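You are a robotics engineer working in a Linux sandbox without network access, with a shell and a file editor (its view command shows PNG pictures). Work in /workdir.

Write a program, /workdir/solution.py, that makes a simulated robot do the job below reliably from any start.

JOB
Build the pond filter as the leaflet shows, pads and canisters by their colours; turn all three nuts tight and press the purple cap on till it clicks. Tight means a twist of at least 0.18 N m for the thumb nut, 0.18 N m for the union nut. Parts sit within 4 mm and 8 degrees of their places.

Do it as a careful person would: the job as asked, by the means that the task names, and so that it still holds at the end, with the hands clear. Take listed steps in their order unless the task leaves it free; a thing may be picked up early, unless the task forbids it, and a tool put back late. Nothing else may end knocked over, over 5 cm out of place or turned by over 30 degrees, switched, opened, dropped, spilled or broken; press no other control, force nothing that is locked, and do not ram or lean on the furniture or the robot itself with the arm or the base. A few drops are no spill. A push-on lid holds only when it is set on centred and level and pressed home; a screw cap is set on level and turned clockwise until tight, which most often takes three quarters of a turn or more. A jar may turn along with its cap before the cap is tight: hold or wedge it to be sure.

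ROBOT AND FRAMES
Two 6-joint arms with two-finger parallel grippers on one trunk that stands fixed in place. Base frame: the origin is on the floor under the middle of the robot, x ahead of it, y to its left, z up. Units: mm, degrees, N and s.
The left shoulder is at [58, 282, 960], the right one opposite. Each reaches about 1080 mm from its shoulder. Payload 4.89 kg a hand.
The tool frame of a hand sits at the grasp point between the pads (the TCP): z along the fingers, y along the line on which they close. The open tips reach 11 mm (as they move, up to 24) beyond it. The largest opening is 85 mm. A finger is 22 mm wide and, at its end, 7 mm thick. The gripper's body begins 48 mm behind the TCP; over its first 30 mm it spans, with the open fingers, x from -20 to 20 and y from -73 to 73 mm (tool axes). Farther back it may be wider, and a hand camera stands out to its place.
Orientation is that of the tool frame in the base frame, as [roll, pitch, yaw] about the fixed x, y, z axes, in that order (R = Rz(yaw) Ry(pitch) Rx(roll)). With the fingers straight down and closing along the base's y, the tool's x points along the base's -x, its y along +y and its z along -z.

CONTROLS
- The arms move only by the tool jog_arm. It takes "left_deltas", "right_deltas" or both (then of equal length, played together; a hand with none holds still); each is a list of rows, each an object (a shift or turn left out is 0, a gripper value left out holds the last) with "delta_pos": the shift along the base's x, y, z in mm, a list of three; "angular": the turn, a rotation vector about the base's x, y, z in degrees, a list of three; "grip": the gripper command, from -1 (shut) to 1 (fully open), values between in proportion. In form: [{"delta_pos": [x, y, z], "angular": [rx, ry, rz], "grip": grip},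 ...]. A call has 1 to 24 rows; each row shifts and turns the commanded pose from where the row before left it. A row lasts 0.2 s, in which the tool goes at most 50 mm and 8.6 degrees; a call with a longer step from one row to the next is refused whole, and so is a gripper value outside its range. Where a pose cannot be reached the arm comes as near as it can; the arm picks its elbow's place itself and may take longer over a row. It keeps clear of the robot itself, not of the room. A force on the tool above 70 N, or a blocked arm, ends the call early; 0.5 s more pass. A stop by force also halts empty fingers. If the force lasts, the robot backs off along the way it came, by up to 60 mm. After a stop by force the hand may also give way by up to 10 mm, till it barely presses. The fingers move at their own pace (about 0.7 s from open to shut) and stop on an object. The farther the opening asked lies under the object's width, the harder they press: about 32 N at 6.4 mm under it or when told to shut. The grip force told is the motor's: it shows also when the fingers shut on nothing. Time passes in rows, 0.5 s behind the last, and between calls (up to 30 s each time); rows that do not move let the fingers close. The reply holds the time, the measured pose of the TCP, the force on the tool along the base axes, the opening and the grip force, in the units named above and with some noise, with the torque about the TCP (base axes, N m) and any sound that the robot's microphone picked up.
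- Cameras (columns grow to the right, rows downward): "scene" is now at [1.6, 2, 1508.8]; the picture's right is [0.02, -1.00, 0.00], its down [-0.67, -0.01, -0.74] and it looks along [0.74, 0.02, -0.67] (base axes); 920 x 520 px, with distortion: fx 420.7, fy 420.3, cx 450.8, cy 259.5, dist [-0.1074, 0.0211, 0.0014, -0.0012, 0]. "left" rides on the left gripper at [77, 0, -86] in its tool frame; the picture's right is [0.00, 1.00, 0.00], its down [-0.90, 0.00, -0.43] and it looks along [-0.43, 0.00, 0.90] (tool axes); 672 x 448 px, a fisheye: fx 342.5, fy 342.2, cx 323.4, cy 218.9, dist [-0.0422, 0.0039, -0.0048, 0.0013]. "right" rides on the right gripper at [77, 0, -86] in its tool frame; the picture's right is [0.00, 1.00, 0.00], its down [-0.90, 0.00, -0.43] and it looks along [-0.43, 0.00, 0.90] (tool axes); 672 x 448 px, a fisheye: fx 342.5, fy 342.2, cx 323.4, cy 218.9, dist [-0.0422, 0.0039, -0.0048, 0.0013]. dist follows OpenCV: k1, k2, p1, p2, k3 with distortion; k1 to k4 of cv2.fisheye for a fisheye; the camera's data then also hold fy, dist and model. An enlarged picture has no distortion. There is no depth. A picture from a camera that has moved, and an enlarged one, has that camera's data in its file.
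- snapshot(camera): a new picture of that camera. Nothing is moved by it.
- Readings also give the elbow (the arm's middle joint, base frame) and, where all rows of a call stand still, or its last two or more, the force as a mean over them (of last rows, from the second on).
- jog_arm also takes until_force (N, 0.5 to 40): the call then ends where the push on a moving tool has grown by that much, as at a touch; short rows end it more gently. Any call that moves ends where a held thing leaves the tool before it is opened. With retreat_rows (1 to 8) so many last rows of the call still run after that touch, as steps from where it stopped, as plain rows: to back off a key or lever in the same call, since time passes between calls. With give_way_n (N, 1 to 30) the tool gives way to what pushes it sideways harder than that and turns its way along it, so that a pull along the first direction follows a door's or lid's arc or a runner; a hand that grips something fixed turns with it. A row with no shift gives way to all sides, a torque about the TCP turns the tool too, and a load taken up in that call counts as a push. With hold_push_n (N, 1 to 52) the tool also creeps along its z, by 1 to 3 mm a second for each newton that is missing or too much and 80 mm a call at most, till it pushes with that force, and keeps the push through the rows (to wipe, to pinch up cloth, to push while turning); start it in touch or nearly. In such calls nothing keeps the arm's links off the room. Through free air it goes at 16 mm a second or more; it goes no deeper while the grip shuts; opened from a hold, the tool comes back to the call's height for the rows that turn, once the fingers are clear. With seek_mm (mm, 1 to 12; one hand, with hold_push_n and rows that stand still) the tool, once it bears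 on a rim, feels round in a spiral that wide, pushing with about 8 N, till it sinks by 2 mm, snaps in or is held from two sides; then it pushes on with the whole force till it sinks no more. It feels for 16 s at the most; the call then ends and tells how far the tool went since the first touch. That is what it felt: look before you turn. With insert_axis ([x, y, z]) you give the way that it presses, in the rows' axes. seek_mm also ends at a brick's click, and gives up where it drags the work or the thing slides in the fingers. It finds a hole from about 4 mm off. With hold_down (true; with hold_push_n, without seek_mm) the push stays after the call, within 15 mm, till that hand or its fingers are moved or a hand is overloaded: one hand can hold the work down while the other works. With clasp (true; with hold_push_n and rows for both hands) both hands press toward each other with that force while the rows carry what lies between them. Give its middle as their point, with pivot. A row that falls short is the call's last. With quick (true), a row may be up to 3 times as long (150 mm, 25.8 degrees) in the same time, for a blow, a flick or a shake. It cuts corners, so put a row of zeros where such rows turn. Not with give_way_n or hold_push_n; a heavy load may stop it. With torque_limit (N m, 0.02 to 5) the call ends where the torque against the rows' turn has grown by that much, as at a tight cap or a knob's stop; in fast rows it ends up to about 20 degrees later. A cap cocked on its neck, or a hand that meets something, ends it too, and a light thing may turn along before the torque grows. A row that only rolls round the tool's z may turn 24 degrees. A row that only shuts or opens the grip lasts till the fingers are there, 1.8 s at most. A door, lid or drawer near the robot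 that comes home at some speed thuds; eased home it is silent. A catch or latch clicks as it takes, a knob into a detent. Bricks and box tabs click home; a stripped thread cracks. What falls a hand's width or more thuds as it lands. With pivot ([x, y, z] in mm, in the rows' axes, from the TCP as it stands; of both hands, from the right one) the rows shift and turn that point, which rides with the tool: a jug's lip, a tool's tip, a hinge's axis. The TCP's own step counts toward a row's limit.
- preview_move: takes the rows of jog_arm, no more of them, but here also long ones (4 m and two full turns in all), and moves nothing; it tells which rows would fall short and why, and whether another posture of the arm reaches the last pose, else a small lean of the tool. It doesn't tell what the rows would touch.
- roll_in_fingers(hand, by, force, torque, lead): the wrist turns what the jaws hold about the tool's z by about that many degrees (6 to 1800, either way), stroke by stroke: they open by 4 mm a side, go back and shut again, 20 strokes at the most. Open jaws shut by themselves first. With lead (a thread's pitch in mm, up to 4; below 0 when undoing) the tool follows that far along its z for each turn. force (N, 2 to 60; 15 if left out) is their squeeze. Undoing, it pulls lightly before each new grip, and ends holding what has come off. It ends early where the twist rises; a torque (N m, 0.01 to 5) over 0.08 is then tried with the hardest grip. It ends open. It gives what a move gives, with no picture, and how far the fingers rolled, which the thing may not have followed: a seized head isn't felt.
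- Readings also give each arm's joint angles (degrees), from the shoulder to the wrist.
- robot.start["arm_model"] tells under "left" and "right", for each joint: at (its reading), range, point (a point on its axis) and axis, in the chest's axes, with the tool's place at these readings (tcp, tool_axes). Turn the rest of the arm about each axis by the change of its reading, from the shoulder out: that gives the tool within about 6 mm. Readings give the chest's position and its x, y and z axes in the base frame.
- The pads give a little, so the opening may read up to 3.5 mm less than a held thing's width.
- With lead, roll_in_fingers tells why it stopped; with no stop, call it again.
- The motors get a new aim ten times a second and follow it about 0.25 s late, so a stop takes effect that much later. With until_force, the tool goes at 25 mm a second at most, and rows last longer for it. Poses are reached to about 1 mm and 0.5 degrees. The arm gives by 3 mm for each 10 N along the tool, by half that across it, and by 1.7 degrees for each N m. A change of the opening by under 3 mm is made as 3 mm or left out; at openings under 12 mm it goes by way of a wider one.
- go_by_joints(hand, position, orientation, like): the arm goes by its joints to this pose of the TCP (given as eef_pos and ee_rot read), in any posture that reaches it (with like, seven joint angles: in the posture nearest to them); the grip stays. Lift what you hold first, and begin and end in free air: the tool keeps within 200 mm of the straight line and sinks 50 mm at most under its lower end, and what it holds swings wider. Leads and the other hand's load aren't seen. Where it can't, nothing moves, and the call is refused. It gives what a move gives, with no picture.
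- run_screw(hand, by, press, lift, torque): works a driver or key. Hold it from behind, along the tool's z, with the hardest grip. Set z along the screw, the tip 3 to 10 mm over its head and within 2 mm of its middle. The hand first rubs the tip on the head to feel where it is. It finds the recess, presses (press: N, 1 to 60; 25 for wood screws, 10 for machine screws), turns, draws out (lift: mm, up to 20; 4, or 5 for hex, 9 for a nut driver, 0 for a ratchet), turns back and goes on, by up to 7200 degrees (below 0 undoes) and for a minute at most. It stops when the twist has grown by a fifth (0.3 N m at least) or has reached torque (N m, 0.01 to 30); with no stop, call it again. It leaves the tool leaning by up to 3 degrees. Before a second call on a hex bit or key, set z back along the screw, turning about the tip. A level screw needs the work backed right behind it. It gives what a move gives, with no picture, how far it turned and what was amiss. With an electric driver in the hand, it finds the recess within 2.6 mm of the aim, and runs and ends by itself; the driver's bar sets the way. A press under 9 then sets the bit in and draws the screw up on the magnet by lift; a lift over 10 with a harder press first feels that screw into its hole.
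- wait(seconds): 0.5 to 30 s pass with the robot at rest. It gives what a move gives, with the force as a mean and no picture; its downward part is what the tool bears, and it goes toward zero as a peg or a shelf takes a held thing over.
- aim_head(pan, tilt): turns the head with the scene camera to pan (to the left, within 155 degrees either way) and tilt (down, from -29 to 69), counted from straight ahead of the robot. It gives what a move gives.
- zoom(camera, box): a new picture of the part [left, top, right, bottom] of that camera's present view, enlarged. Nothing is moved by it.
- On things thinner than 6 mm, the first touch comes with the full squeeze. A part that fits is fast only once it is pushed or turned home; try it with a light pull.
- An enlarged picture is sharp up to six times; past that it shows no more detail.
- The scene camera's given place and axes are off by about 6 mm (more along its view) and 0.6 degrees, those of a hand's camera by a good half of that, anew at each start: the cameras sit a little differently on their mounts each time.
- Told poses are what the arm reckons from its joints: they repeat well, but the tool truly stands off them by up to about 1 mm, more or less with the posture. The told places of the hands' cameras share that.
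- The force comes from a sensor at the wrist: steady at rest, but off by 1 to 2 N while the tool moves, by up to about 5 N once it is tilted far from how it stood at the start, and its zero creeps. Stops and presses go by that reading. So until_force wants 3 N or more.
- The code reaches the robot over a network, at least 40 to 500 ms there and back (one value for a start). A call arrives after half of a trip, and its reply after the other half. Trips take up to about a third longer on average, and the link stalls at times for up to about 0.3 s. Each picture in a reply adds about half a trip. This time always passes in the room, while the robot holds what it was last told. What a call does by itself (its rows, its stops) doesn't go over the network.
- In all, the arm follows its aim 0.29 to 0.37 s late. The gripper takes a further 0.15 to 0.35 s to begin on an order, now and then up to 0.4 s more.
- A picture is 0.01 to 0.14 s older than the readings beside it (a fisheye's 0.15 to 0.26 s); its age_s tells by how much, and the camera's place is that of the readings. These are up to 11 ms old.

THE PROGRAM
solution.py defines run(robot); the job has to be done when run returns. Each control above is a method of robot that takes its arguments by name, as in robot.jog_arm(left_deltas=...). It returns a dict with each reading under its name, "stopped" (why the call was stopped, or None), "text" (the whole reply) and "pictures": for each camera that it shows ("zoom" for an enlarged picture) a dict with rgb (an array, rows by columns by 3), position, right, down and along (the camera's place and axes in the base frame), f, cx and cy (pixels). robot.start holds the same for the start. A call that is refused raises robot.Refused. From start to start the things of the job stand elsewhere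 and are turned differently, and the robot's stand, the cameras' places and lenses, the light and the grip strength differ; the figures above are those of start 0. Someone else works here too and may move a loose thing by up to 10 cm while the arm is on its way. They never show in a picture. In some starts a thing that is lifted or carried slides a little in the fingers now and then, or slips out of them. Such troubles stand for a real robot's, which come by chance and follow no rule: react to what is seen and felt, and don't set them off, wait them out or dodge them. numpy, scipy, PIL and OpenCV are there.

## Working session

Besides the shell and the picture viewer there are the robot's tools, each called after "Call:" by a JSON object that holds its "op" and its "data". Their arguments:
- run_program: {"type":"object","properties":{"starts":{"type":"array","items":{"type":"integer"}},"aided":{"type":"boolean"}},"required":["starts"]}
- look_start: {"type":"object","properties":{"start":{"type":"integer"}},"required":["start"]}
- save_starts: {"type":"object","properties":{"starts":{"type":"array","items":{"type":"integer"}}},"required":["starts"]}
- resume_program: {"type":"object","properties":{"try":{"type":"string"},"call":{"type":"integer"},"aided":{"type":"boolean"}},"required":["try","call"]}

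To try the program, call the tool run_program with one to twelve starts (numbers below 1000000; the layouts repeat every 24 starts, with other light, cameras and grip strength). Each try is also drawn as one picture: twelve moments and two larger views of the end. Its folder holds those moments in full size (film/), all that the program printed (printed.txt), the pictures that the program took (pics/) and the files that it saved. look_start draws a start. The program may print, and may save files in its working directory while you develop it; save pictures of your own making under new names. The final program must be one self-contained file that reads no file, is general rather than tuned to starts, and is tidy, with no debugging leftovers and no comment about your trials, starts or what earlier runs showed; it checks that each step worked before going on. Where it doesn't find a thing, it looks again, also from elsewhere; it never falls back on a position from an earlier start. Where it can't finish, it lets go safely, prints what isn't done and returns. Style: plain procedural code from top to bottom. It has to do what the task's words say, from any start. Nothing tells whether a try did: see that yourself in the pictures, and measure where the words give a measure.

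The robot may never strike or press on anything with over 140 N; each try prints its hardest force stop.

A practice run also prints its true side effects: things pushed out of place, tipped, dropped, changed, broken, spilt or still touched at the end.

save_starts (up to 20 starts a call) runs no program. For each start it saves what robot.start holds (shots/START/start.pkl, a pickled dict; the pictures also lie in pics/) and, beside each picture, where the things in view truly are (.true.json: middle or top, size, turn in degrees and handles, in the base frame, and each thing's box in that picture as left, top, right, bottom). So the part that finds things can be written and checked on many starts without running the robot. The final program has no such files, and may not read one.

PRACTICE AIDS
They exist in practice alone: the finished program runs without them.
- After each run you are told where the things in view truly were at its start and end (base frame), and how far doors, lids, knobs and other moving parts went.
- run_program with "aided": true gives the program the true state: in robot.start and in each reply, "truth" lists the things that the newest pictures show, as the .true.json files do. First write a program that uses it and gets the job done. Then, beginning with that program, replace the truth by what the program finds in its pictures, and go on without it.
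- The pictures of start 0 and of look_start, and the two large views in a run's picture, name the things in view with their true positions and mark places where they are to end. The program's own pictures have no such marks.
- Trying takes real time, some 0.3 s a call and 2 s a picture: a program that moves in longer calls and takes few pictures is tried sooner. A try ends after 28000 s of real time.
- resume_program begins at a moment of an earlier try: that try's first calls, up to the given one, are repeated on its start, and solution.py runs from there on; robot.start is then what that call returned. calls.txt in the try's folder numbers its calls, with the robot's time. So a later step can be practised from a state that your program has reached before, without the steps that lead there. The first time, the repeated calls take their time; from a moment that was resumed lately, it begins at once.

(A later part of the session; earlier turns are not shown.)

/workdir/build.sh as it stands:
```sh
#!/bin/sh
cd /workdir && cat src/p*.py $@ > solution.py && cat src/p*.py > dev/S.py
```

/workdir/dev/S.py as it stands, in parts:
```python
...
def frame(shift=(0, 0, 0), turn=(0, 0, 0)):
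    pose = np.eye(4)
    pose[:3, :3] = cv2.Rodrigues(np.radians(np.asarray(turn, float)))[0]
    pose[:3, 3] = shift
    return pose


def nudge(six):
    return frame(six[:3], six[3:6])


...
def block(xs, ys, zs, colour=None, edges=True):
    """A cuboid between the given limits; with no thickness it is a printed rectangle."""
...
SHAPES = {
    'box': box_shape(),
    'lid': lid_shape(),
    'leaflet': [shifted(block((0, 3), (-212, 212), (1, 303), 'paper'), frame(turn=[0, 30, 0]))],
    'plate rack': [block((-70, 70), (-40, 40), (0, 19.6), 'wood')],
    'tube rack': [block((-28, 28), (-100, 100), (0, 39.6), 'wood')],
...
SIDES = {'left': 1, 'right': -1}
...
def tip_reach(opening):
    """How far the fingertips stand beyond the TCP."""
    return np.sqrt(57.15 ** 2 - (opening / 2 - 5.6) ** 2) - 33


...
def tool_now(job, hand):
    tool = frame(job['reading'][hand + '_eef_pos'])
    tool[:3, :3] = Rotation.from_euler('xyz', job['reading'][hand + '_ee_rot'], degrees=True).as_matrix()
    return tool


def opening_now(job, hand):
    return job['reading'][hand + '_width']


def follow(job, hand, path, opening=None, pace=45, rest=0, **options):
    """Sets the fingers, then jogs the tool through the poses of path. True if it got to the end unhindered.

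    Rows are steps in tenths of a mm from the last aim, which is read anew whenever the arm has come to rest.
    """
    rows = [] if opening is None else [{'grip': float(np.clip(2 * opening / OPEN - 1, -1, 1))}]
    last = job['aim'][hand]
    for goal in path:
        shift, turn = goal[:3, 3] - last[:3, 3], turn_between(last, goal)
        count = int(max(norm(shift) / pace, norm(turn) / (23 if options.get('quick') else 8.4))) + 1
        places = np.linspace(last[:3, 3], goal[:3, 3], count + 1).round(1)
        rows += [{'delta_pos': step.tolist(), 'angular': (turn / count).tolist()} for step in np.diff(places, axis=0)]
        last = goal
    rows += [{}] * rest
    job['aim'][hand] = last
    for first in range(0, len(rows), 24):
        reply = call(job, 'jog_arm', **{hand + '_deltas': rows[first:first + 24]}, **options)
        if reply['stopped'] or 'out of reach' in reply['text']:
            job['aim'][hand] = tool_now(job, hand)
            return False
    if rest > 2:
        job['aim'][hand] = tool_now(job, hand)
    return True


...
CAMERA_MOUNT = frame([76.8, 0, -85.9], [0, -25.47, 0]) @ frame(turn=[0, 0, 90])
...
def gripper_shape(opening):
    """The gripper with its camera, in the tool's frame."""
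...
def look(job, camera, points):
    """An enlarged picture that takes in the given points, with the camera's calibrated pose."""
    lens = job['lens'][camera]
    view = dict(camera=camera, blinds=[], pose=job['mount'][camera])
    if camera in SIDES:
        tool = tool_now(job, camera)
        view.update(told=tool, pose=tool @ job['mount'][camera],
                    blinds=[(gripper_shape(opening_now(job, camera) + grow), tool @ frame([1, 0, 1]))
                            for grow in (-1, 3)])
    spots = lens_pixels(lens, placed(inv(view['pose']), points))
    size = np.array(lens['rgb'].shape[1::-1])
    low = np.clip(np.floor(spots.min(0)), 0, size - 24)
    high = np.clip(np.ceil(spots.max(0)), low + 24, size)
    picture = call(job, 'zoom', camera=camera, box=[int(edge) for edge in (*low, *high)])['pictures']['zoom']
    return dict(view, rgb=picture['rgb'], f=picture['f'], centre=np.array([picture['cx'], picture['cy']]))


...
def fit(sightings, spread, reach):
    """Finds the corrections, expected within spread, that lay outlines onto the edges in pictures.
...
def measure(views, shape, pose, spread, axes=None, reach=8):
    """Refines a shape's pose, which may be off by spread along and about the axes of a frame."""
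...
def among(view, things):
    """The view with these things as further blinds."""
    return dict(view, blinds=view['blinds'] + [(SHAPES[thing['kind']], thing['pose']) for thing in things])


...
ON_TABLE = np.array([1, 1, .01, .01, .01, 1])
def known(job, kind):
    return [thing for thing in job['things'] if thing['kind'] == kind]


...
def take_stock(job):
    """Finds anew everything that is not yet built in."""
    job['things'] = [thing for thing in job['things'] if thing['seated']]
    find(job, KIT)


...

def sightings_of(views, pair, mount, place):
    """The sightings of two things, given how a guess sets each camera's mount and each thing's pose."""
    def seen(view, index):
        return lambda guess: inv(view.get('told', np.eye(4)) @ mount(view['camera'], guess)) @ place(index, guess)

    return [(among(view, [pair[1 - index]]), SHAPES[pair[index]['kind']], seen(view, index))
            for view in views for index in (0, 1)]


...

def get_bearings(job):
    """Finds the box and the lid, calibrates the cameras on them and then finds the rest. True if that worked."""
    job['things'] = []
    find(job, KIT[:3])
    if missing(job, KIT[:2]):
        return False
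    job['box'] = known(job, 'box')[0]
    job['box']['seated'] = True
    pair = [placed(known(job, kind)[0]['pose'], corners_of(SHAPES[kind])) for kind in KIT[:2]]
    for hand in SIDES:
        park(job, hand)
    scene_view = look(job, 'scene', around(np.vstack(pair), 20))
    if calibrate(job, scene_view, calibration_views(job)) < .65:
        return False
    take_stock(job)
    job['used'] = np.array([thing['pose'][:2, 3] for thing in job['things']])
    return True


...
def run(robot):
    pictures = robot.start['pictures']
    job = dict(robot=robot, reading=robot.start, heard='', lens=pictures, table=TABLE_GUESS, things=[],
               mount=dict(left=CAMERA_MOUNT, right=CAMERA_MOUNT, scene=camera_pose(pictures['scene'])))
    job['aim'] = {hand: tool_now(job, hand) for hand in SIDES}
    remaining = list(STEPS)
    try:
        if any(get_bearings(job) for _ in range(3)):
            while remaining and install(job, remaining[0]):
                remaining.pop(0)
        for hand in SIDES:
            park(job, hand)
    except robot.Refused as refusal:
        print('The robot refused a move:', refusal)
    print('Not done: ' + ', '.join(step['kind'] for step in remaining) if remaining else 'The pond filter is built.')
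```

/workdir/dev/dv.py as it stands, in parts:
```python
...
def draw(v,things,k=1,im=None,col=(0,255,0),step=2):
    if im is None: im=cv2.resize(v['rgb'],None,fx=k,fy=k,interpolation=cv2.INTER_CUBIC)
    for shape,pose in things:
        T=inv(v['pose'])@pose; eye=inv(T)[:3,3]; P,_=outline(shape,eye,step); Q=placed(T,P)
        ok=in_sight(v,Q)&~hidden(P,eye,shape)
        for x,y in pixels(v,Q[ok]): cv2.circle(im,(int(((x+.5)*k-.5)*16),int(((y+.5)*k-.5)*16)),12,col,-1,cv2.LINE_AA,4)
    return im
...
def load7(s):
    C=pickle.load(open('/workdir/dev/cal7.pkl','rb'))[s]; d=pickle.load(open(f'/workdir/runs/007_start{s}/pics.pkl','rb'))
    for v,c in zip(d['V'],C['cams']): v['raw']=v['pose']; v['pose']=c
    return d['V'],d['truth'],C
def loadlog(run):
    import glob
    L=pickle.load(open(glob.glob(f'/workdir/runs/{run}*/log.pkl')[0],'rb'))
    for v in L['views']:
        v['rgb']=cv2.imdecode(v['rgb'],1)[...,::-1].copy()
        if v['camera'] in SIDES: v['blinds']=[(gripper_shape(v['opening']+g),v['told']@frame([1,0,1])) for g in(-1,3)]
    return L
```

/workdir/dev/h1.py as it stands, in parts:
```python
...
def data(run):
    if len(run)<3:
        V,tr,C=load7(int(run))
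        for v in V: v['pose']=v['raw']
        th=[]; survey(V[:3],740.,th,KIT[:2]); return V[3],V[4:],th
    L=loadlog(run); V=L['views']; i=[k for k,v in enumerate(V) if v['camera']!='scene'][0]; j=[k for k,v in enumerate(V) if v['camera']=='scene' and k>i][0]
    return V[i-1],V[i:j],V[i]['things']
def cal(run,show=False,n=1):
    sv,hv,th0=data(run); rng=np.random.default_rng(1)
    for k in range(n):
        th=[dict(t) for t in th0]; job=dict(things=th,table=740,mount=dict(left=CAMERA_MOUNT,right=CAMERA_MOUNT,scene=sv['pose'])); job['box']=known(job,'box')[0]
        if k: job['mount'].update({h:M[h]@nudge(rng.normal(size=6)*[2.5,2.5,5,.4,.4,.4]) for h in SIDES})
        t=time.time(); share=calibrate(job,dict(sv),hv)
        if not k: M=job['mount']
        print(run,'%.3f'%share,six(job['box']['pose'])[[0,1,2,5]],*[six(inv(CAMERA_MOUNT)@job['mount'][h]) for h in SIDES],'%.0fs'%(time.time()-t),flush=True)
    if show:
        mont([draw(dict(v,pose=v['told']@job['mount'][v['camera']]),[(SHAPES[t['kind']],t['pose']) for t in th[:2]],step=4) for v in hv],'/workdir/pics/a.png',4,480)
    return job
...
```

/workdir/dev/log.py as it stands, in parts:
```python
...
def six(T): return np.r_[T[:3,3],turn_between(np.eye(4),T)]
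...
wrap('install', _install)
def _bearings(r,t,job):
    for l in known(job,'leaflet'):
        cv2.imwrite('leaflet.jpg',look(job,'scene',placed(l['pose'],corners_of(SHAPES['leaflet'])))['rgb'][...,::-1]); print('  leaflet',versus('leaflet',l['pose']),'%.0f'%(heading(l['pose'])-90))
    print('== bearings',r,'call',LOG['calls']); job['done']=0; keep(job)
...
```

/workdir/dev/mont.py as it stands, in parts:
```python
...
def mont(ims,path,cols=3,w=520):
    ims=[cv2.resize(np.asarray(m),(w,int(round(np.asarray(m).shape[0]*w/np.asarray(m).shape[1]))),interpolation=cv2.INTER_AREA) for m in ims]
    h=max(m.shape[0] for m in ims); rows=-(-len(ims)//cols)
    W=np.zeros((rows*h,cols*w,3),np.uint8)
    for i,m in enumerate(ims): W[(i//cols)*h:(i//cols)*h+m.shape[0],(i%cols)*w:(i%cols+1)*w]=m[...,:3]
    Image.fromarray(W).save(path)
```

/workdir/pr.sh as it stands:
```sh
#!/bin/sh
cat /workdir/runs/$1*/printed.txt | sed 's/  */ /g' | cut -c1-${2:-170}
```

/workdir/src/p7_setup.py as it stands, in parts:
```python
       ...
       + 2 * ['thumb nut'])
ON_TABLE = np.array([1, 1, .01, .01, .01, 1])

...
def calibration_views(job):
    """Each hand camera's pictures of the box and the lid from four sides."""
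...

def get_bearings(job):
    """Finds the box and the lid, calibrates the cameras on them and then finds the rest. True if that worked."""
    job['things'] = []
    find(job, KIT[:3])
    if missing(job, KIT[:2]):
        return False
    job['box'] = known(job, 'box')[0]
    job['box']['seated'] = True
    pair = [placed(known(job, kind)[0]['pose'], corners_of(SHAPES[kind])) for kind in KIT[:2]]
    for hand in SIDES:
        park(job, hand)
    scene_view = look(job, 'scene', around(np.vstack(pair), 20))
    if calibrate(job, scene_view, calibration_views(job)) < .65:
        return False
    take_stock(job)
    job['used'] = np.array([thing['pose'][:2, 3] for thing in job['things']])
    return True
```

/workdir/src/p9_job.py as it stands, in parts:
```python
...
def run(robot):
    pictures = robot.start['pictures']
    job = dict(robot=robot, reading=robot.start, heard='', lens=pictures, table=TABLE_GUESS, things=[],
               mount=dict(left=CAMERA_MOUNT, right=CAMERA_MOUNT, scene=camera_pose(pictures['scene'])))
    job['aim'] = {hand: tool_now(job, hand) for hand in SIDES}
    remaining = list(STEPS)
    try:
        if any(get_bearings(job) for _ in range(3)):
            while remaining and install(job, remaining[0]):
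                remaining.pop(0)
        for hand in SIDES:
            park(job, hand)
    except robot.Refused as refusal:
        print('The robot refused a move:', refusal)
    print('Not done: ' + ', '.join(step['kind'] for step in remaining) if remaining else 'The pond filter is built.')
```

```bash
cd /workdir && cat > dev/h3.py <<'E'
from h1 import *
for run in sys.argv[1:]:
    job=cal(run); sv,hv,_=data(run); pair=[job['box'],known(job,'lid')[0]]; B=pair[0]['pose']@frame([-80,0,60]); Bi=inv(B)
    for rot in (.001,.2):
        def seen(v,i):
            k=list(SIDES).index(v['camera'])
            def f(g):
                lid=pair[1]['pose']@frame([g[24],g[25],0],[0,0,g[26]])
                return inv(B@nudge(g[12+6*k:])@Bi@v['told']@job['mount'][v['camera']]@nudge(g[6*k:]))@(lid if i else pair[0]['pose'])
            return f
        S0=[(among(v,[pair[1-i]]),SHAPES[pair[i]['kind']],seen(v,i)) for v in hv for i in (0,1)]
        g,s=fit(S0,2*[2.5,2.5,4,.4,.4,.4]+2*[2,2,2,rot,rot,rot]+[2,2,1],10)
        print('   %.3f'%s,*[six(inv(CAMERA_MOUNT)@job['mount'][h]@nudge(g[6*k:])) for k,h in enumerate(SIDES)],'box by arm',*[six(B@inv(nudge(g[12+6*k:]))@Bi@pair[0]['pose']) for k in (0,1)])
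E
export OPENBLAS_NUM_THREADS=1; (python dev/h3.py 021_start1 1 021_start3 3 >/tmp/a.txt & python dev/h3.py 6 16 4 15 > /tmp/b.txt; wait); cat /tmp/a.txt /tmp/b.txt | grep -v '^\[' | sed 's/  */ /g'
```

```text
021_start1 0.765 [889.95 99.8 740.58 0.06] [-0.33 0.16 -6.67 0.02 0.16 0.16] [-1.74 0.08 -2.17 0.37 0.27 -0.17] 10s
 0.839 [-0.32 -0.28 -6.07 0.01 0.15 0.13] [-2.24 -2.66 -3. -0.1 0.27 -0.25] box by arm [890.17 99.62 739.74 0. -0. 0.06] [889.39 101.23 740.31 0. -0. 0.06]
 0.842 [-0.2 -0.33 -6.01 0. 0.11 0.18] [-2.37 -2.6 -2.96 -0.08 0.32 -0.38] box by arm [890.17 99.54 739.65 0.02 0.01 -0.01] [889.46 101.35 740.33 -0.12 -0.04 0.19]
1 0.779 [890.18 99.71 739.34 -0.18] [ 0.47 -0.95 -5.44 -0.06 -0.05 0.27] [-1.83 -3.06 -1.59 -0.14 0.09 0.01] 11s
 0.819 [ 0.36 -0.82 -5.47 -0.06 -0.02 0.27] [-1.97 -3.42 -1.63 -0.1 0.15 -0.09] box by arm [890.26 99.47 739.4 -0. 0.01 -0.18] [889.92 100.94 738.81 -0. 0.01 -0.18]
 0.824 [ 0.31 -0.78 -5.48 -0.05 -0.01 0.22] [-2.14 -3.48 -1.57 -0.1 0.21 -0.23] box by arm [890.22 99.46 739.36 -0.04 0.03 -0.11] [889.86 101.1 738.83 -0.02 -0.08 0.01]
021_start3 0.868 [940.01 50.25 739.13 0.08] [-0.76 0.28 -0.67 -0.17 -0.21 0.06] [ 1.44 0.6 -1.88 -0.08 0.49 -0.22] 10s
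 0.856 [-0.69 1.17 -1.14 -0.08 -0.23 0.07] [ 1.65 0.04 -1.56 -0.16 0.45 -0.23] box by arm [940.15 50.27 739.82 -0. 0. 0.08] [939.91 50.36 738.75 -0. 0. 0.08]
 0.855 [-0.68 1.39 -1.23 -0.05 -0.23 0.07] [ 1.71 0.06 -1.56 -0.15 0.43 -0.21] box by arm [940.13 50.3 739.86 0.05 0.08 0.08] [939.9 50.33 738.77 -0.05 -0.01 0.04]
3 0.854 [940.05 50.29 739.53 0.08] [-0.72 0.14 -0.87 -0.29 -0.18 0.06] [ 1.04 0.85 -2.38 -0.05 0.52 -0.19] 10s
 0.842 [-0.51 1.62 -2.01 -0.13 -0.22 0.03] [ 1.4 -0.02 -1.52 -0.12 0.46 -0.23] box by arm [940.17 50.31 740.84 0. 0. 0.08] [939.92 50.42 738.54 0. 0. 0.08]
 0.843 [-0.49 1.66 -2.03 -0.12 -0.23 0.04] [ 1.38 0.01 -1.57 -0.12 0.46 -0.22] box by arm [940.16 50.3 740.84 0.01 0.03 0.07] [939.92 50.42 738.6 0.03 0.01 0.08]
6 0.798 [889.22 48.68 741.05 -0.14] [ 0.45 1.42 0.63 0.31 -0.02 -0.4 ] [ 2.99 0.21 3.43 -0.27 -0.31 0.05] 10s
 0.876 [ 0.41 0.89 0.98 0.24 -0.01 -0.41] [ 3.41 0.63 5.68 -0.26 -0.25 0.04] box by arm [889.1 48.73 740.7 0. 0. -0.14] [890.38 49.35 739.38 0. 0. -0.14]
 0.877 [ 0.38 0.97 0.94 0.25 0. -0.44] [ 3.31 0.68 5.62 -0.26 -0.22 -0.02] box by arm [889.1 48.76 740.72 0.01 0.03 -0.09] [890.41 49.49 739.43 -0. 0.01 -0.04]
16 0.746 [891.95 101.42 735.75 0.24] [-0.24 -0.61 4.6 0.24 -0.33 -0.18] [ 4.75 -2.44 3.2 0.04 0.09 -0.27] 10s
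 0.796 [-2.1 0.56 0.69 0.13 -0.18 -0.16] [ 4.74 -2.82 3.65 -0.01 0.1 -0.26] box by arm [890.6 101.05 740.1 0. -0. 0.24] [892.05 101.43 735.22 0. -0. 0.24]
 0.811 [-1.89 0.5 0.78 0.13 -0.25 -0.01] [ 4.33 -2.86 3.6 -0.01 0.23 -0.52] box by arm [890.65 100.83 739.96 0.12 0. 0.08] [892.06 101.97 735.29 -0.05 -0.08 0.52]
4 0.852 [939.9 100.42 740.26 0.03] [ 2.55 1.42 -4.97 0.12 -0.21 0.17] [ 0.11 1.21 -0.26 -0.06 0.13 -0.02] 10s
 0.853 [ 2.6 1.35 -5.19 0.08 -0.21 0.17] [-0.11 1.47 -0.17 0. 0.16 0.03] box by arm [939.7 100.52 740.58 0. 0. 0.03] [940.16 100.2 740.01 0. 0. 0.03]
 0.852 [ 2.72 1.34 -5.16 0.08 -0.25 0.24] [-0.16 1.2 -0.01 -0.04 0.18 -0.03] box by arm [939.71 100.42 740.53 0.08 0.01 -0.05] [940.2 100.3 739.9 -0.09 -0.05 0.07]
15 0.893 [890.3 -0.56 738.99 -0.11] [ 2.54 -1.71 -6.61 -0.08 -0.29 0.31] [-0.44 0.08 -2.21 -0.06 -0.25 0.32] 10s
 0.881 [ 2.47 -1.22 -6.84 -0.01 -0.28 0.29] [-0.21 -0.12 -2.03 -0.07 -0.29 0.31] box by arm [890.41 -0.61 739.26 -0. 0. -0.11] [890.2 -0.5 738.78 -0. 0. -0.11]
 0.881 [ 2.47 -1.27 -6.8 -0.01 -0.28 0.3 ] [-0.23 -0.21 -1.95 -0.08 -0.28 0.28] box by arm [890.41 -0.64 739.2 -0.04 0.01 -0.13] [890.25 -0.46 738.77 -0.02 -0.05 -0.09]
```

```bash
cd /workdir && cat > dev/h4.py <<'E'
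from h1 import *
job=cal('5'); sv,hv,_=data('5'); ims=[]
G=gripper_shape(85); G=[G[3],G[4],G[10],G[11]]
for v in hv[1],hv[6]:
    v=dict(v,pose=job['mount'][v['camera']],blinds=[],rgb=np.uint8(255*(v['rgb']/255)**.6))
    im=draw(v,[(G,np.eye(4))],4,step=2)
    ims+=[im[1550:2450,350:1050],im[1550:2450,1650:2350]]
mont(ims,'/workdir/pics/a.png',4,480)
E
export OPENBLAS_NUM_THREADS=1; python dev/h4.py
```

```text
[0.89 0.89 0.89]
5 0.892 [890.05  -0.06 739.72   0.01] [-0.34 -1.38  5.53  0.02 -0.07  0.29] [ 0.58  1.58  3.03  0.03 -0.14 -0.09] 10s
```

View /workdir/pics/a.png

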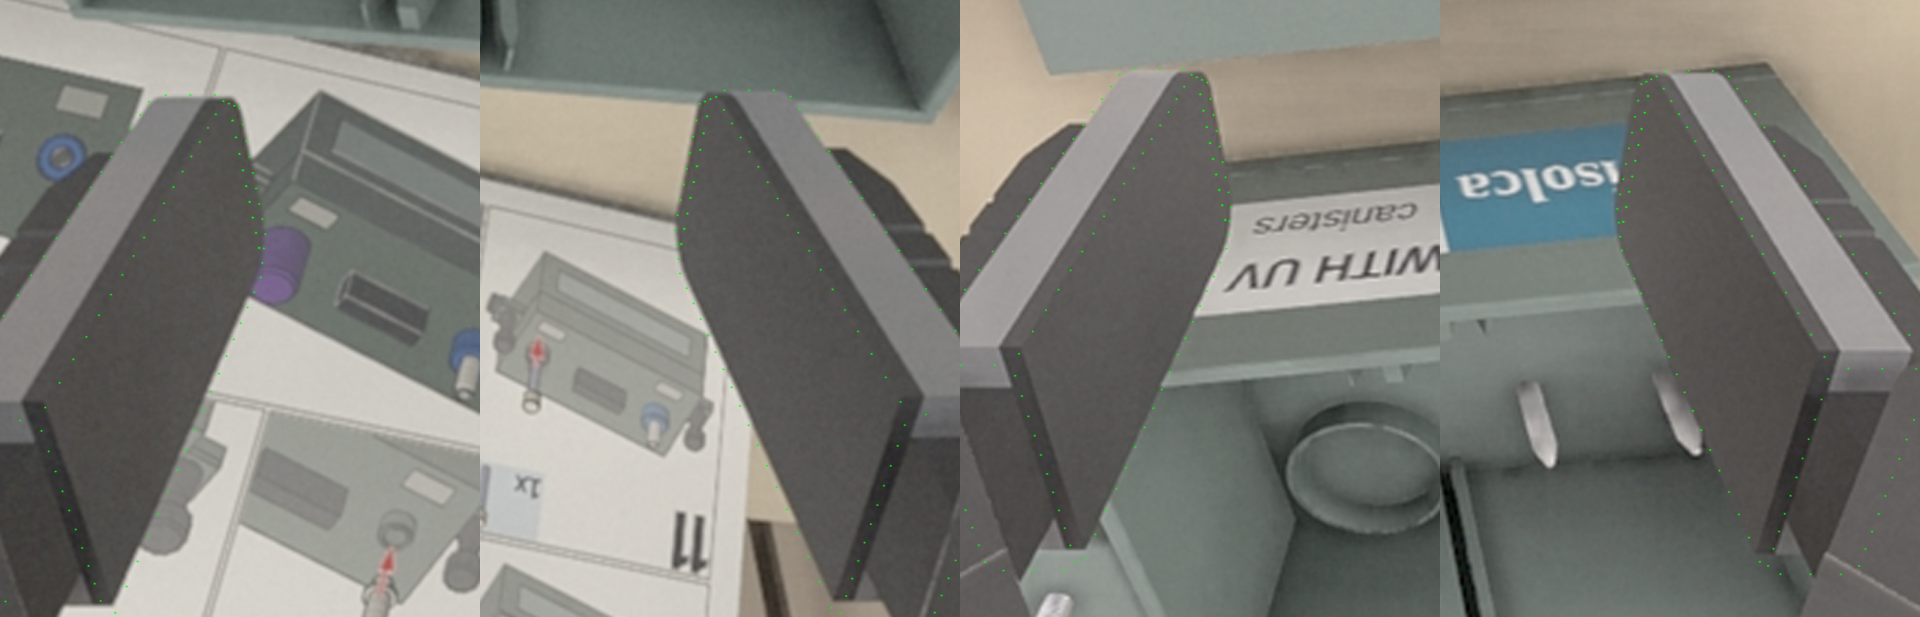

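```bash
cd /workdir && python - <<'E'
p='src/p7_setup.py'; s=open(p).read()
a=s.index('def sightings_of('); b=s.index('def get_bearings')
s=s[:a]+'''def finger_edges(opening):
    """The crisp edges of the fingertips, in the tool's frame."""
    tip, gap, shape = tip_reach(opening), opening / 2, []
    for side in (1, -1):
        shape += [block((FE[0], FE[0]), (side * (gap + FE[1]), side * (gap + FE[2])), (tip - FE[3], tip - FE[4])),
                  block((-FE[5], -FE[5]), (side * gap, side * gap), (tip - 37, tip - 4)),
                  block((-7, 7), (side * gap, side * gap), (tip + FE[6], tip + FE[6]))]
    return shape

FE = [11, 1.5, 7.3, 38, 2.3, 11, 0]


def sightings_of(views, pair, mount, place):
    """The sightings of two things and the fingers, given how a guess sets the mounts and the things' poses."""
    def of_thing(view, index):
        return (among(view, [pair[1 - index]]), SHAPES[pair[index]['kind']],
                lambda guess: inv(view['tool'] @ mount(view['camera'], guess)) @ place(view['camera'], index, guess))

    def of_fingers(view):
        return dict(view, blinds=[]), finger_edges(view['opening']), lambda guess: inv(mount(view['camera'], guess))

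    return ([of_thing(view, index) for view in views for index in (0, 1)]
            + [of_fingers(view) for view in views if view['camera'] in SIDES])


def align_camera(job, camera, views, pair):
    """Searches widely for one camera's mount, taking the things' poses as given."""
    focus = frame([0, 0, 150 if camera in SIDES else 1100])
    spread = [2.5, 2.5, 4, .5, .5, .5] if camera in SIDES else [8, 8, 10, .7, .7, .7]

    def mount(_, six):
        return job['mount'][camera] @ focus @ nudge(six) @ inv(focus)

    own = [view for view in views if view['camera'] == camera]
    best, _ = fit(sightings_of(own, pair, mount, lambda _, index, six: pair[index]['pose']), spread, 4 + 2 * spread[2])
    job['mount'][camera] = mount(camera, best)


def align_all(job, views, pair):
    """Refines the mounts, the things, the table's height and the offset between the arms. Gives the share that fits."""
    def mount(camera, guess):
        return job['mount'][camera] @ nudge(guess[6 * ['left', 'right', 'scene'].index(camera):])

    def place(camera, index, guess):
        x, y, turn = guess[18 + 3 * index:21 + 3 * index]
        return frame(-SIDES.get(camera, 0) * guess[25:]) @ pair[index]['pose'] @ frame([x, y, guess[24]], [0, 0, turn])

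    best, share = fit(sightings_of(views, pair, mount, place),
                      2 * [2.5, 2.5, 4, .4, .4, .4] + [8, 8, 8, .7, .7, .7] + 2 * [3, 3, 1] + [2, 1, 1, 1], 8)
    job['mount'] = {camera: mount(camera, best) for camera in job['mount']}
    pair[0]['pose'], pair[1]['pose'] = place('scene', 0, best), place('scene', 1, best)
    job['table'] += best[24]
    job['offset'] = job['offset'] + best[25:]
    for view in views:
        view['tool'] = frame(SIDES.get(view['camera'], 0) * best[25:]) @ view['tool']
    return share


def calibrate(job, scene_view, hand_views):
    """Finds how the three cameras really sit, from their views of the box and the lid. Gives the share that fits."""
    pair, views = [job['box'], known(job, 'lid')[0]], [scene_view] + hand_views
    told = job['box']['pose']
    for thing in pair:
        thing['pose'], _ = measure(hand_views, SHAPES[thing['kind']], thing['pose'], ON_TABLE * [18, 18, 1, 1, 1, 1], reach=60)
    scene_view['pose'] = job['mount']['scene'] = job['box']['pose'] @ inv(told) @ job['mount']['scene']
    shares = []
    for _ in range(3):
        for camera in job['mount']:
            align_camera(job, camera, views, pair)
        shares.append(align_all(job, views, pair))
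    print(np.round(shares,3))
    return shares[-1]


'''+s[b:]
s=s.replace("""        return False
    take_stock(job)
    job['used']""","""        return False
    job['aim'] = {hand: tool_now(job, hand) for hand in SIDES}
    take_stock(job)
    job['used']""")
open(p,'w').write(s)
p='src/p3_pictures.py'; s=open(p).read()
s=s.replace("""    view = dict(camera=camera, blinds=[], pose=job['mount'][camera])
    if camera in SIDES:
        tool = tool_now(job, camera)
        view.update(told=tool, pose=tool @ job['mount'][camera],
                    blinds=[(gripper_shape(opening_now(job, camera) + grow), tool @ frame([1, 0, 1]))
                            for grow in (-1, 3)])
""","""    view = dict(camera=camera, tool=np.eye(4), blinds=[], pose=job['mount'][camera])
    if camera in SIDES:
        tool, opening = tool_now(job, camera), opening_now(job, camera)
        view.update(tool=tool, opening=opening, pose=tool @ job['mount'][camera],
                    blinds=[(gripper_shape(opening + grow), tool @ frame([1, 0, 1])) for grow in (-1, 3)])
""")
open(p,'w').write(s)
p='src/p2_arms.py'; s=open(p).read()
s=s.replace("tool = frame(job['reading'][hand + '_eef_pos'])","tool = frame(job['reading'][hand + '_eef_pos'] + SIDES[hand] * job['offset'])")
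open(p,'w').write(s)
p='src/p9_job.py'; s=open(p).read()
s=s.replace("heard='', lens","heard='', offset=np.zeros(3), lens")
open(p,'w').write(s)
p='dev/dv.py'; s=open(p).read()
s=s.replace("v['raw']=v['pose']; v['pose']=c","v['raw']=v['pose']; v['pose']=c; v['tool']=v.get('told',np.eye(4)); v['opening']=85.")
s=s.replace("        if v['camera'] in SIDES: v['blinds']=[(gripper_shape(v['opening']+g),v['told']","        v.setdefault('tool',v.get('told',np.eye(4)))\n        if v['camera'] in SIDES: v['blinds']=[(gripper_shape(v['opening']+g),v['tool']")
open(p,'w').write(s)
p='dev/h1.py'; s=open(p).read()
s=s.replace("table=740,","table=740,offset=np.zeros(3),").replace("t=time.time(); share=calibrate(job,dict(sv),hv)","t=time.time(); job['views']=[dict(v) for v in [sv]+hv]; share=calibrate(job,job['views'][0],job['views'][1:])").replace("[[0,1,2,5]],","[[0,1,2,5]],job['offset'],").replace("v['told']","v['tool']")
open(p,'w').write(s)
E
./build.sh dev/log.py; cat > dev/h4.py <<'E'
from h1 import *
import S
A=[]
for run in sys.argv[1:]:
    job=cal(run); pair=[job['box'],known(job,'lid')[0]]; R=[]
    for v in job['views'][1:]:
        v['pose']=v['tool']@job['mount'][v['camera']]
        P,s=measure([among(v,[pair[1]])],SHAPES['box'],pair[0]['pose'],ON_TABLE*[1,1,1,1,1,.01],reach=4); R.append((P-pair[0]['pose'])[:2,3])
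    print('   box by view',*R)
    for h in SIDES:
        r=[]
        for side in (0,3):
          for k,l,ax in ((0,0,1),(0,1,1),(0,2,2),(0,3,2),(1,0,0),(2,0,2)):
            sh=finger_edges(85.)[k+side]; sh=[dict(sh,lines=[sh['lines'][l if not(side and ax==1) else 1-l]]*4)]
            g,s=fit([(dict(v,blinds=[]),sh,lambda g:inv(job['mount'][h])@frame(np.eye(3)[ax]*g[0]*(-1 if side and ax==1 else 1))) for v in job['views'] if v['camera']==h],[1],2.01); r.append(g[0])
        A.append(r)
print(np.median(A,0),np.std(A,0))
E
export OPENBLAS_NUM_THREADS=1; (python dev/h4.py 021_start1 021_start3 0 1 2 3 4 > /tmp/a.txt &  python dev/h4.py 5 6 7 9 10 15 16 > /tmp/b.txt; wait); cat /tmp/a.txt /tmp/b.txt | sed 's/  */ /g'
```

```text
[0.87 0.87 0.87]
021_start1 0.866 [889.79 100.44 739.99 0.09] [-0.39 0.8 0.26] [-0.43 -0.34 -6.09 -0.01 0.18 0.12] [-2.25 -2.94 -2.99 -0.16 0.28 -0.28] 11s
 box by view [-0.04 0.03] [-0.06 -0.1 ] [0.11 0.04] [ 0.03 -0.13] [-0.01 -0.1 ] [-0.03 0.21] [0.28 0.17] [-0.06 0.03]
[0.88 0.88 0.88]
021_start3 0.878 [940.01 50.28 739.38 0.05] [-0.14 0.03 -0.43] [-0.5 1.07 -1.16 -0.1 -0.27 0.08] [ 1.53 0.06 -1.78 -0.17 0.47 -0.2 ] 11s
 box by view [ 0.09 -0.1 ] [-0.03 0.18] [0.09 0.12] [-0.11 -0.26] [ 0.04 -0.06] [-0.06 -0.07] [0.25 0.07] [-0.06 0.05]
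[0.88 0.88 0.88]
0 0.883 [890.17 -0.14 739.71 -0. ] [-0.02 -0.27 0.31] [ 1.39 -3.18 -2.05 -0.28 -0.03 -0.04] [-0.21 3.03 2.45 -0.39 -0.1 0.13] 11s
 box by view [0.12 0.04] [0.01 0.11] [-0.06 0.22] [-0.05 -0.28] [-0.06 -0.13] [0. 0.08] [ 0.05 -0.11] [ 0. -0.05]
[0.85 0.85 0.85]
1 0.854 [889.93 100.3 739.72 -0.02] [-0.19 0.73 -0.18] [-0.16 -0.39 -5.88 -0.01 0.1 0.17] [-2. -2.93 -2.28 -0.06 0.17 -0.22] 11s
 box by view [0.04 0.1 ] [-0.04 -0.13] [ 0.18 -0.01] [-0.11 0.03] [-0.29 0.06] [-0.08 0.1 ] [ 0.34 -0.06] [ 0.01 -0.08]
[0.91 0.91 0.91]
2 0.908 [889.9 49.49 739.57 -0.07] [-0.2 -0.34 -0.18] [-2.21 0.71 5.04 0.1 0.02 -0.02] [-3.45 2.68 1.83 0.57 -0.07 -0.29] 11s
 box by view [0. 0.17] [-0.02 -0.02] [ 0.1 -0.29] [-0.04 0.05] [-0.01 0.02] [-0.02 -0.06] [ 0.25 -0.02] [-0.08 0.04]
[0.87 0.87 0.87]
3 0.867 [940.05 50.35 739.74 0.07] [-0.14 0.06 -0.93] [-0.61 1.49 -1.85 -0.14 -0.21 0.05] [ 1.56 0.29 -1.76 -0.08 0.42 -0.23] 11s
 box by view [ 0.04 -0.02] [0.04 0.07] [-0.06 0.11] [-0.1 -0.05] [0. 0.27] [-0.03 0.03] [0.01 0.03] [ 0.03 -0.11]
[0.87 0.87 0.87]
4 0.871 [939.94 100.32 740.37 -0.02] [ 0.21 -0.17 -0.06] [ 2.59 1.31 -5.06 0.09 -0.22 0.2 ] [-0.06 1.71 -0.45 0.02 0.14 0.06] 11s
 box by view [-0.02 0. ] [ 0.02 -0.06] [ 0.05 -0.05] [-0.07 -0.02] [-0.04 -0.04] [-0.04 0.1 ] [0.38 0.11] [-0.05 -0.05]
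[ 0.13 -0.41 1.3 -0.12 0.63 0.21 0.14 -0.45 1.24 -0.12 0.58 0.29] [0.06 0.07 0.35 0.37 0.13 0.44 0.05 0.08 0.35 0.37 0.15 0.35]
[0.89 0.89 0.9 ]
5 0.895 [890.03 -0.04 739.94 0.03] [-0.16 -0.08 0.22] [-0.33 -0.97 5.5 0.1 -0.06 0.27] [ 0.72 1.61 2.64 0. -0.17 -0.13] 11s
 box by view [-0.08 0.03] [-0.03 -0.22] [0.21 0.01] [-0.08 0.07] [0.04 0.29] [-0.03 0.06] [ 0.05 -0.05] [0.07 0.01]
[0.9 0.9 0.9]
6 0.898 [889.76 49.12 740.26 -0.05] [ 0.63 0.32 -0.46] [ 0.2 1.03 0.98 0.27 0.05 -0.47] [ 3.26 1.02 5.31 -0.22 -0.21 -0.01] 11s
 box by view [ 0. -0.15] [0.05 0.03] [-0.09 -0.05] [-0.05 -0.07] [-0.02 0.3 ] [-0.01 0.01] [ 0.21 -0.03] [-0.05 0.02]
[0.9 0.9 0.9]
7 0.899 [890.22 -0.2 739.81 0.07] [-0.02 -0.17 -0.18] [ 1.99 -0.44 -2.63 0.08 0.03 -0.1 ] [-0.19 0.75 -1.35 0.26 0.36 0.04] 12s
 box by view [-0.02 -0.06] [-0.01 -0.15] [0.23 0.09] [-0.14 -0.04] [-0.16 -0.06] [0. 0.04] [ 0.34 -0.09] [-0.05 0.16]
[0.89 0.89 0.89]
9 0.886 [889.99 99.91 739.67 -0.01] [-0.11 0.28 -0.07] [ 3.75 -1.51 1.98 -0.29 0.45 0.13] [ 1.07 0.32 0.72 0.08 -0.2 0.12] 11s
 box by view [0.02 0.24] [-0.05 -0.14] [ 0.05 -0.17] [0.01 0.01] [0.03 0.17] [-0.02 0.08] [0.14 0.04] [-0.07 -0.06]
[0.9 0.9 0.9]
10 0.896 [889.8 149.72 739.72 0.07] [0.06 0.23 0.39] [-0.44 0.43 2.12 0.03 -0.03 -0.28] [-0.03 1.07 -0.64 0.01 0.02 0. ] 11s
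 box by view [-0.02 -0.02] [-0.02 -0.01] [ 0.26 -0.1 ] [-0.12 0.1 ] [0.01 0.17] [0.03 0.05] [0.06 0.17] [-0.07 -0.13]
[0.9 0.9 0.9]
15 0.896 [890.28 -0.54 739.52 -0.09] [-0.13 0.05 0.03] [ 2.32 -1.14 -7.04 -0.01 -0.24 0.29] [-0.25 0.46 -2.7 -0.02 -0.28 0.29] 11s
 box by view [-0.01 0.29] [-0.06 -0.18] [ 0.29 -0.09] [-0.07 0.09] [-0. 0.11] [-0.05 0.05] [ 0.14 -0.16] [ 0.02 -0.01]
[0.75 0.76 0.8 ]
16 0.802 [891.29 101.18 738.19 0.2 ] [ 0.71 0.16 -2.13] [-2.17 0.8 0.51 0.16 -0.17 -0.13] [ 4.45 -2.12 2.98 0.05 0.15 -0.19] 10s
 box by view [-0.03 0. ] [-0.02 -0.24] [0.17 0.12] [-0.09 0.04] [ 0.17 -0.22] [-0.02 0.9 ] [ 0.15 -0.28] [-0.23 0.07]
[ 0.11 -0.5 1.3 -0.12 0.6 0.31 0.12 -0.5 1.25 -0.23 0.47 0.25] [0.06 0.1 0.35 0.44 0.26 0.46 0.59 0.14 0.46 0.36 1.21 0.4 ]
```

```bash
cd /workdir && python - <<'E'
p='src/p7_setup.py'; s=open(p).read()
a=s.index('def finger_edges('); b=s.index('def get_bearings')
s=s[:a]+'''def fingers_in(view, mount):
    """The sighting of the fingertips' crisp edges, given how a guess sets the camera's mount."""
    tip, gap, shape = tip_reach(view['opening']), view['opening'] / 2, []
    for side in (1, -1):
        shape += [block((11, 11), (side * (gap + 1.6), side * (gap + 6.85)), (tip - 36.7, tip - 2.4)),
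                  block((-10.4, -10.4), (side * gap, side * gap), (tip - 36, tip - 4)),
                  block((-7, 7), (side * gap, side * gap), (tip + .2, tip + .2))]
    return dict(view, blinds=[]), shape, lambda guess: inv(mount(view['camera'], guess))


def align_cameras(job, views, pair, spreads, reach):
    """Lays the box, the lid and the fingers onto their edges in the views. Gives the share that fits.

    What may change is named in spreads: a camera's mount, the place of the box or the lid, the
    table's height, and the offset between what the two arms reckon.
    """
    ends = dict(zip(spreads, np.cumsum([len(spread) for spread in spreads.values()])))

    def change(name, guess, size):
        return guess[ends[name] - size:ends[name]] if name in ends else np.zeros(size)

    def mount(camera, guess):
        return job['mount'][camera] @ nudge(change(camera, guess, 6))

    def tool(view, guess):
        return frame(SIDES.get(view['camera'], 0) * change('offset', guess, 3)) @ view['tool']

    def place(thing, guess):
        x, y, turn = change(thing['kind'], guess, 3)
        return thing['pose'] @ frame([x, y, *change('table', guess, 1)], [0, 0, turn])

    def sighting(view, thing):
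        return (among(view, [other for other in pair if other is not thing]), SHAPES[thing['kind']],
                lambda guess: inv(tool(view, guess) @ mount(view['camera'], guess)) @ place(thing, guess))

    best, share = fit([sighting(view, thing) for view in views for thing in pair]
                      + [fingers_in(view, mount) for view in views if view['camera'] in SIDES],
                      np.concatenate(list(spreads.values())), reach)
    job['mount'] = {camera: mount(camera, best) for camera in job['mount']}
    job['table'] += change('table', best, 1)[0]
    job['offset'] += change('offset', best, 3)
    for thing in pair:
        thing['pose'] = place(thing, best)
    for view in views:
        view.update(tool=tool(view, best), pose=tool(view, best) @ job['mount'][view['camera']])
    return share


def calibrate(job, scene_view, hand_views):
    """Finds how the three cameras really sit, from their views of the box and the lid. Gives the share that fits."""
    pair, told = [job['box'], known(job, 'lid')[0]], job['box']['pose']
    for hand in SIDES:
        align_cameras(job, [view for view in hand_views if view['camera'] == hand], [], {hand: HAND_PLAY}, 12)
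    for thing in pair:
        thing['pose'], _ = measure(hand_views, SHAPES[thing['kind']], thing['pose'], [18, 18, .01, .01, .01, 1], reach=60)
    scene_view['pose'] = job['mount']['scene'] = job['box']['pose'] @ inv(told) @ job['mount']['scene']
    align_cameras(job, [scene_view], pair, {'scene': HEAD_PLAY}, 25)
    everything = dict(left=HAND_PLAY, right=HAND_PLAY, scene=HEAD_PLAY, box=[3, 3, 1], lid=[3, 3, 1], table=[2], offset=[1, 1, 1])
    print('%.3f'%align_cameras(job, [scene_view] + hand_views, pair, everything, 10), end=' ')
    return align_cameras(job, [scene_view] + hand_views, pair, everything, 6)


'''+s[b:]
s=s.replace("ON_TABLE = np.array([1, 1, .01, .01, .01, 1])","HAND_PLAY, HEAD_PLAY = [2.5, 2.5, 4, .3, .3, .3], [8, 8, 10, .5, .5, .5]")
open(p,'w').write(s)
E
./build.sh dev/log.py; sed -i "s/if k: job\['mount'\].update({h:M\[h\]@nudge(rng.normal(size=6)\*\[2.5,2.5,5,.4,.4,.4\]) for h in SIDES})/if k: job['mount'].update({h:M[h]@nudge(rng.normal(size=6)*[3,3,6,.4,.4,.4]) for h in SIDES})/; s/default_rng(1)/default_rng()/" dev/h1.py
export OPENBLAS_NUM_THREADS=1; (python dev/h1.py 4 021_start1 021_start3 0 1 2 3 4 > /tmp/a.txt &  python dev/h1.py 4 5 6 7 9 10 15 16 > /tmp/b.txt; wait); cat /tmp/a.txt /tmp/b.txt | sed 's/  */ /g' | awk 'NR%4==1{printf "\n%s", $0} NR%4!=1{printf " | %s %s",$1,$3}'
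```

```text
0.872 021_start1 0.874 [889.79 100.45 739.99 0.09] [-0.38 0.81 0.24] [-0.44 -0.35 -6.12 -0.01 0.18 0.12] [-2.24 -2.85 -2.95 -0.13 0.27 -0.27] 5s | 0.873 0.874 | 0.872 0.873 | 0.873 0.873
0.887 021_start3 0.887 [940. 50.26 739.42 0.05] [-0.14 0.02 -0.37] [-0.5 1.02 -1.15 -0.11 -0.27 0.07] [ 1.52 0.03 -1.9 -0.19 0.47 -0.2 ] 4s | 0.885 0.886 | 0.885 0.886 | 0.886 0.887
0.888 0 0.888 [890.17 -0.14 739.71 0. ] [-0.02 -0.28 0.33] [ 1.35 -3.15 -2.02 -0.27 -0.02 -0.04] [-0.23 3.01 2.44 -0.4 -0.09 0.12] 5s | 0.889 0.888 | 0.889 0.888 | 0.888 0.888
0.861 1 0.861 [889.92 100.29 739.84 -0.02] [-0.2 0.73 -0.09] [-0.2 -0.35 -5.9 -0.01 0.11 0.18] [-1.96 -2.73 -2.46 -0.04 0.16 -0.22] 5s | 0.861 0.861 | 0.861 0.861 | 0.862 0.861
0.919 2 0.919 [889.9 49.49 739.56 -0.06] [-0.21 -0.33 -0.03] [-2.21 0.57 5.17 0.08 0.02 -0.02] [-3.48 2.64 1.7 0.54 -0.07 -0.29] 5s | 0.920 0.919 | 0.920 0.919 | 0.919 0.919
0.875 3 0.876 [940.08 50.32 739.42 0.06] [-0.18 0.07 -0.55] [-0.6 1.08 -1.24 -0.16 -0.21 0.06] [ 1.59 0.3 -1.83 -0.08 0.41 -0.22] 5s | 0.875 0.875 | 0.874 0.876 | 0.875 0.876
0.874 4 0.875 [939.94 100.32 740.37 -0.02] [ 0.2 -0.17 -0.03] [ 2.59 1.39 -5.01 0.11 -0.22 0.2 ] [-0.06 1.72 -0.47 0.02 0.14 0.06] 5s | 0.873 0.874 | 0.875 0.875 | 0.874 0.874
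0.900 5 0.900 [890.03 -0.04 739.87 0.02] [-0.17 -0.08 0.28] [-0.33 -1.04 5.62 0.1 -0.06 0.28] [ 0.74 1.52 2.63 -0.02 -0.18 -0.12] 5s | 0.900 0.901 | 0.900 0.900 | 0.900 0.900
0.899 6 0.899 [889.79 49.1 739.95 -0.06] [ 0.6 0.32 -0.14] [ 0.2 0.65 1.54 0.25 0.05 -0.46] [ 3.27 0.99 5.28 -0.23 -0.22 0. ] 5s | 0.899 0.899 | 0.899 0.900 | 0.899 0.899
0.902 7 0.903 [890.22 -0.2 739.84 0.07] [-0.03 -0.17 -0.21] [ 1.95 -0.21 -2.65 0.13 0.04 -0.1 ] [-0.17 0.84 -1.35 0.28 0.35 0.04] 5s | 0.903 0.902 | 0.750 0.749 | 0.903 0.902
0.895 9 0.894 [889.99 99.91 739.68 -0.02] [-0.12 0.28 0.02] [ 3.73 -1.64 2.05 -0.31 0.45 0.14] [ 1.06 0.3 0.63 0.07 -0.2 0.12] 5s | 0.895 0.894 | 0.894 0.894 | 0.894 0.895
0.900 10 0.901 [889.81 149.72 739.65 0.06] [0.06 0.23 0.32] [-0.47 0.44 2.12 0.03 -0.02 -0.27] [-0.01 0.92 -0.54 -0.02 0.02 0.01] 5s | 0.901 0.901 | 0.708 0.705 | 0.902 0.900
0.906 15 0.906 [890.26 -0.53 739.6 -0.09] [-0.13 0.05 0.06] [ 2.3 -1.18 -7.1 -0.03 -0.24 0.29] [-0.23 0.41 -2.82 -0.05 -0.29 0.29] 5s | 0.904 0.906 | 0.906 0.906 | 0.905 0.906
0.907 16 0.907 [890.36 100.23 739.95 0.03] [-0.29 -0.55 -0.2 ] [-1.93 0.75 0.63 0.16 -0.24 0.01] [ 3.39 -2.2 -1.58 0.11 0.12 -0.06] 5s | 0.907 0.907 | 0.906 0.906 | 0.907 0.906
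```

```bash
cd /workdir && python - <<'E'
p='src/p7_setup.py'; s=open(p).read()
s=s.replace("""    for hand in SIDES:
        align_cameras(job, [view for view in hand_views if view['camera'] == hand], [], {hand: HAND_PLAY}, 12)
""","""    for hand in SIDES:
        for reach in (18, 10):
            align_cameras(job, [view for view in hand_views if view['camera'] == hand], [], {hand: HAND_PLAY}, reach)
""").replace("""    print('%.3f'%align_cameras(job, [scene_view] + hand_views, pair, everything, 10), end=' ')
""","""    align_cameras(job, [scene_view] + hand_views, pair, everything, 10)
""").replace("def get_bearings(job):","def get_bearings(job, least_share):").replace("calibration_views(job)) < .65","calibration_views(job)) < least_share")
open(p,'w').write(s)
p='src/p9_job.py'; s=open(p).read()
s=s.replace("any(get_bearings(job) for _ in range(3))","any(get_bearings(job, least_share) for least_share in (.82, .78, .7))")
open(p,'w').write(s)
E
sed -i 's/def _bearings(r,t,job):/def _bearings(r,t,job,*a):/' dev/log.py
./build.sh dev/log.py; grep -n "least_share\|reach in" src/*.py
export OPENBLAS_NUM_THREADS=1; (python dev/h1.py 8 021_start1 021_start3 0 1 2 3 4 > /tmp/a.txt &  python dev/h1.py 8 5 6 7 9 10 15 16 > /tmp/b.txt; wait); cat /tmp/a.txt /tmp/b.txt | awk 'NR%8==1{printf "\n%s", $1} {printf " %s",$2}'; ./pr.sh 021_start3 150 | grep -A26 'plan union' | head -42
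```

```text
src/p6_planning.py:76:    """How deep the points reach into each height map of a relief."""
src/p7_setup.py:111:        for reach in (18, 10):
src/p7_setup.py:122:def get_bearings(job, least_share):
src/p7_setup.py:134:    if calibrate(job, scene_view, calibration_views(job)) < least_share:
src/p8_handling.py:71:                  for play, reach in ((1, 6), ([4, 1, 6, 1, 6, 1], 20)))
src/p8_handling.py:119:    fits = [measure([view], shape, pose, spread, reach=reach)[::-1] for pose, spread, reach in (
src/p9_job.py:59:        if any(get_bearings(job, least_share) for least_share in (.82, .78, .7)):

021_start1 0.873 0.873 0.874 0.873 0.872 0.874 0.873 0.873
021_start3 0.886 0.887 0.887 0.886 0.886 0.887 0.886 0.886
0 0.888 0.888 0.888 0.888 0.888 0.888 0.888 0.889
1 0.861 0.862 0.861 0.860 0.862 0.861 0.861 0.862
2 0.919 0.919 0.918 0.919 0.919 0.919 0.920 0.920
3 0.875 0.876 0.875 0.876 0.875 0.876 0.876 0.875
4 0.875 0.875 0.874 0.874 0.874 0.875 0.874 0.874
5 0.901 0.900 0.900 0.900 0.900 0.900 0.900 0.900
6 0.900 0.900 0.898 0.899 0.898 0.899 0.682 0.899
7 0.903 0.903 0.903 0.903 0.902 0.903 0.903 0.902
9 0.894 0.894 0.894 0.894 0.894 0.894 0.894 0.895
10 0.901 0.900 0.901 0.900 0.900 0.900 0.900 0.900
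15 0.906 0.906 0.907 0.906 0.906 0.906 0.906 0.905
16 0.907 0.906 0.906 0.906 0.906 0.907 0.906 0.907 plan union nut [ 877. -417. 739.] ('30.7', ('right', 0, -50), True, [940.0, 133.0, 845.0]) 0.5s
 m 65 union nut [ 1.3 -1. -0.2 -0. -0. 0. ] 0.70 
 m 65 union nut [ 1.3 -1. -0.2 -0. -0. 0. ] 0.70 
 take True union nut ('right', 0, -50) 34.9 38.0 call 333
 m 66 union nut [-0.2 0. -0.5 0. 2.3 -0. ] 0.85 
 m 66 union nut [ 0.5 -0. -1.8 -0. 2.2 0. ] 0.81 
 lower False [-0.2 0.6 7.1] [1.3, -0.6, -0.2] True 34.9 call 338
 m 67 union nut [ 0.2 -0. -0. -0.2 1.9 0.2] 0.72 
 m 67 union nut [ 0.6 0. -1.1 -0.1 0.8 0.1] 0.80 
 lower False [-0.7 -0.2 9.8] [0.0, -0.7, -0.8] True 34.9 call 342
 m 68 union nut [-0.1 0. -0.4 0.1 0.1 -0.1] 0.81 
 m 68 union nut [-0.1 -0.1 1.6 -0.1 4. 0.1] 0.83 
 lower False [-0.1 -0.1 34.1] [1.8, -0.7, 0.5] True 34.9 call 346
 m 69 union nut [ 0.1 0. -0.1 0. -0. -0. ] 0.78 
 m 69 union nut [ 0.3 -0.1 0.4 -0. 1.8 -0. ] 0.79 
 lower False [-0.2 -0.2 8.7] [1.6, -0.9, 0.2] True 34.9 call 350
 m 70 union nut [ 0.1 0. -0.1 -0. 0. 0. ] 0.80 
 m 70 union nut [ 0. 0. 0.7 -0.1 1.7 0.1] 0.81 
 lower False [ 0.4 -0.3 34.1] [2.2, -0.4, 0.5] True 34.9 call 354
 m 71 union nut [ 0. 0. -0.1 -0. -0. 0. ] 0.82 
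 m 71 union nut [-0.1 -0. 1.3 -0.1 2.4 0.1] 0.81 
 lower False [-0.6 0.2 34.2] [1.5, -0.8, -0.4] True 34.9 call 358
 put False 34.9 call 358
 SURVEY scene 72 7 missing [] 6s lying []
 plan union nut [ 877. -416. 739.] ('30.7', ('right', 0, -50), True, [940.0, 133.0, 845.0]) 0.5s
 m 75 union nut [ 1.1 -0.9 -0.2 -0. -0. 0. ] 0.71 
 m 75 union nut [ 1.1 -0.9 -0.2 -0. -0. 0. ] 0.71 
 take True union nut ('right', 0, -50) 34.9 37.9 call 375
 m 76 union nut [-0.2 0. -0.1 0.2 3.1 -0.2] 0.78 
 m 76 union nut [ 0.6 -0.1 -1.7 0.1 3.2 -0.1] 0.80 
 lower True [-0.9 0.1 1.2] [1.8, -0.5, -0.2] True 34.9 call 380
 m 77 union nut [-0.1 0.1 0.1 0.1 -0.3 0. ] 0.72 
 m 77 union nut [ 0.9 0. -1. 0.1 -1. 0. ] 0.71 
 inspect True union nut [-0.1 0.1 0.1] 0.1 
 TWIST 0.53 left 16 lean 15
 m 78 union nut [-0.4 -0.3 -0.6 0.1 -0.2 -0. ] 0.81 
 m 78 union nut [-0.2 -0.2 -0.8 0.3 -0.4 -0. ] 0.81 
 inspect True union nut [-0.4 -0.3 -0.6] 0.2 
== union nut (0, 83, 36.3) True call 406 t=1147
 plan sleeve [ 794. -459. 739.] ('14.9', ('right', 0, -25), True, [939.0, -42.0, 758.0]) 0.5s
 m 79 sleeve [-0.3 0.4 0. 0. -0. -0. ] 0.90 TRUE[-0.4 -0. 0.9] y-118 t0
 m 79 sleeve [-0.3 0.4 0. 0. -0. -0. ] 0.90 TRUE[-0.4 -0. 0.9] y-118 t0
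```

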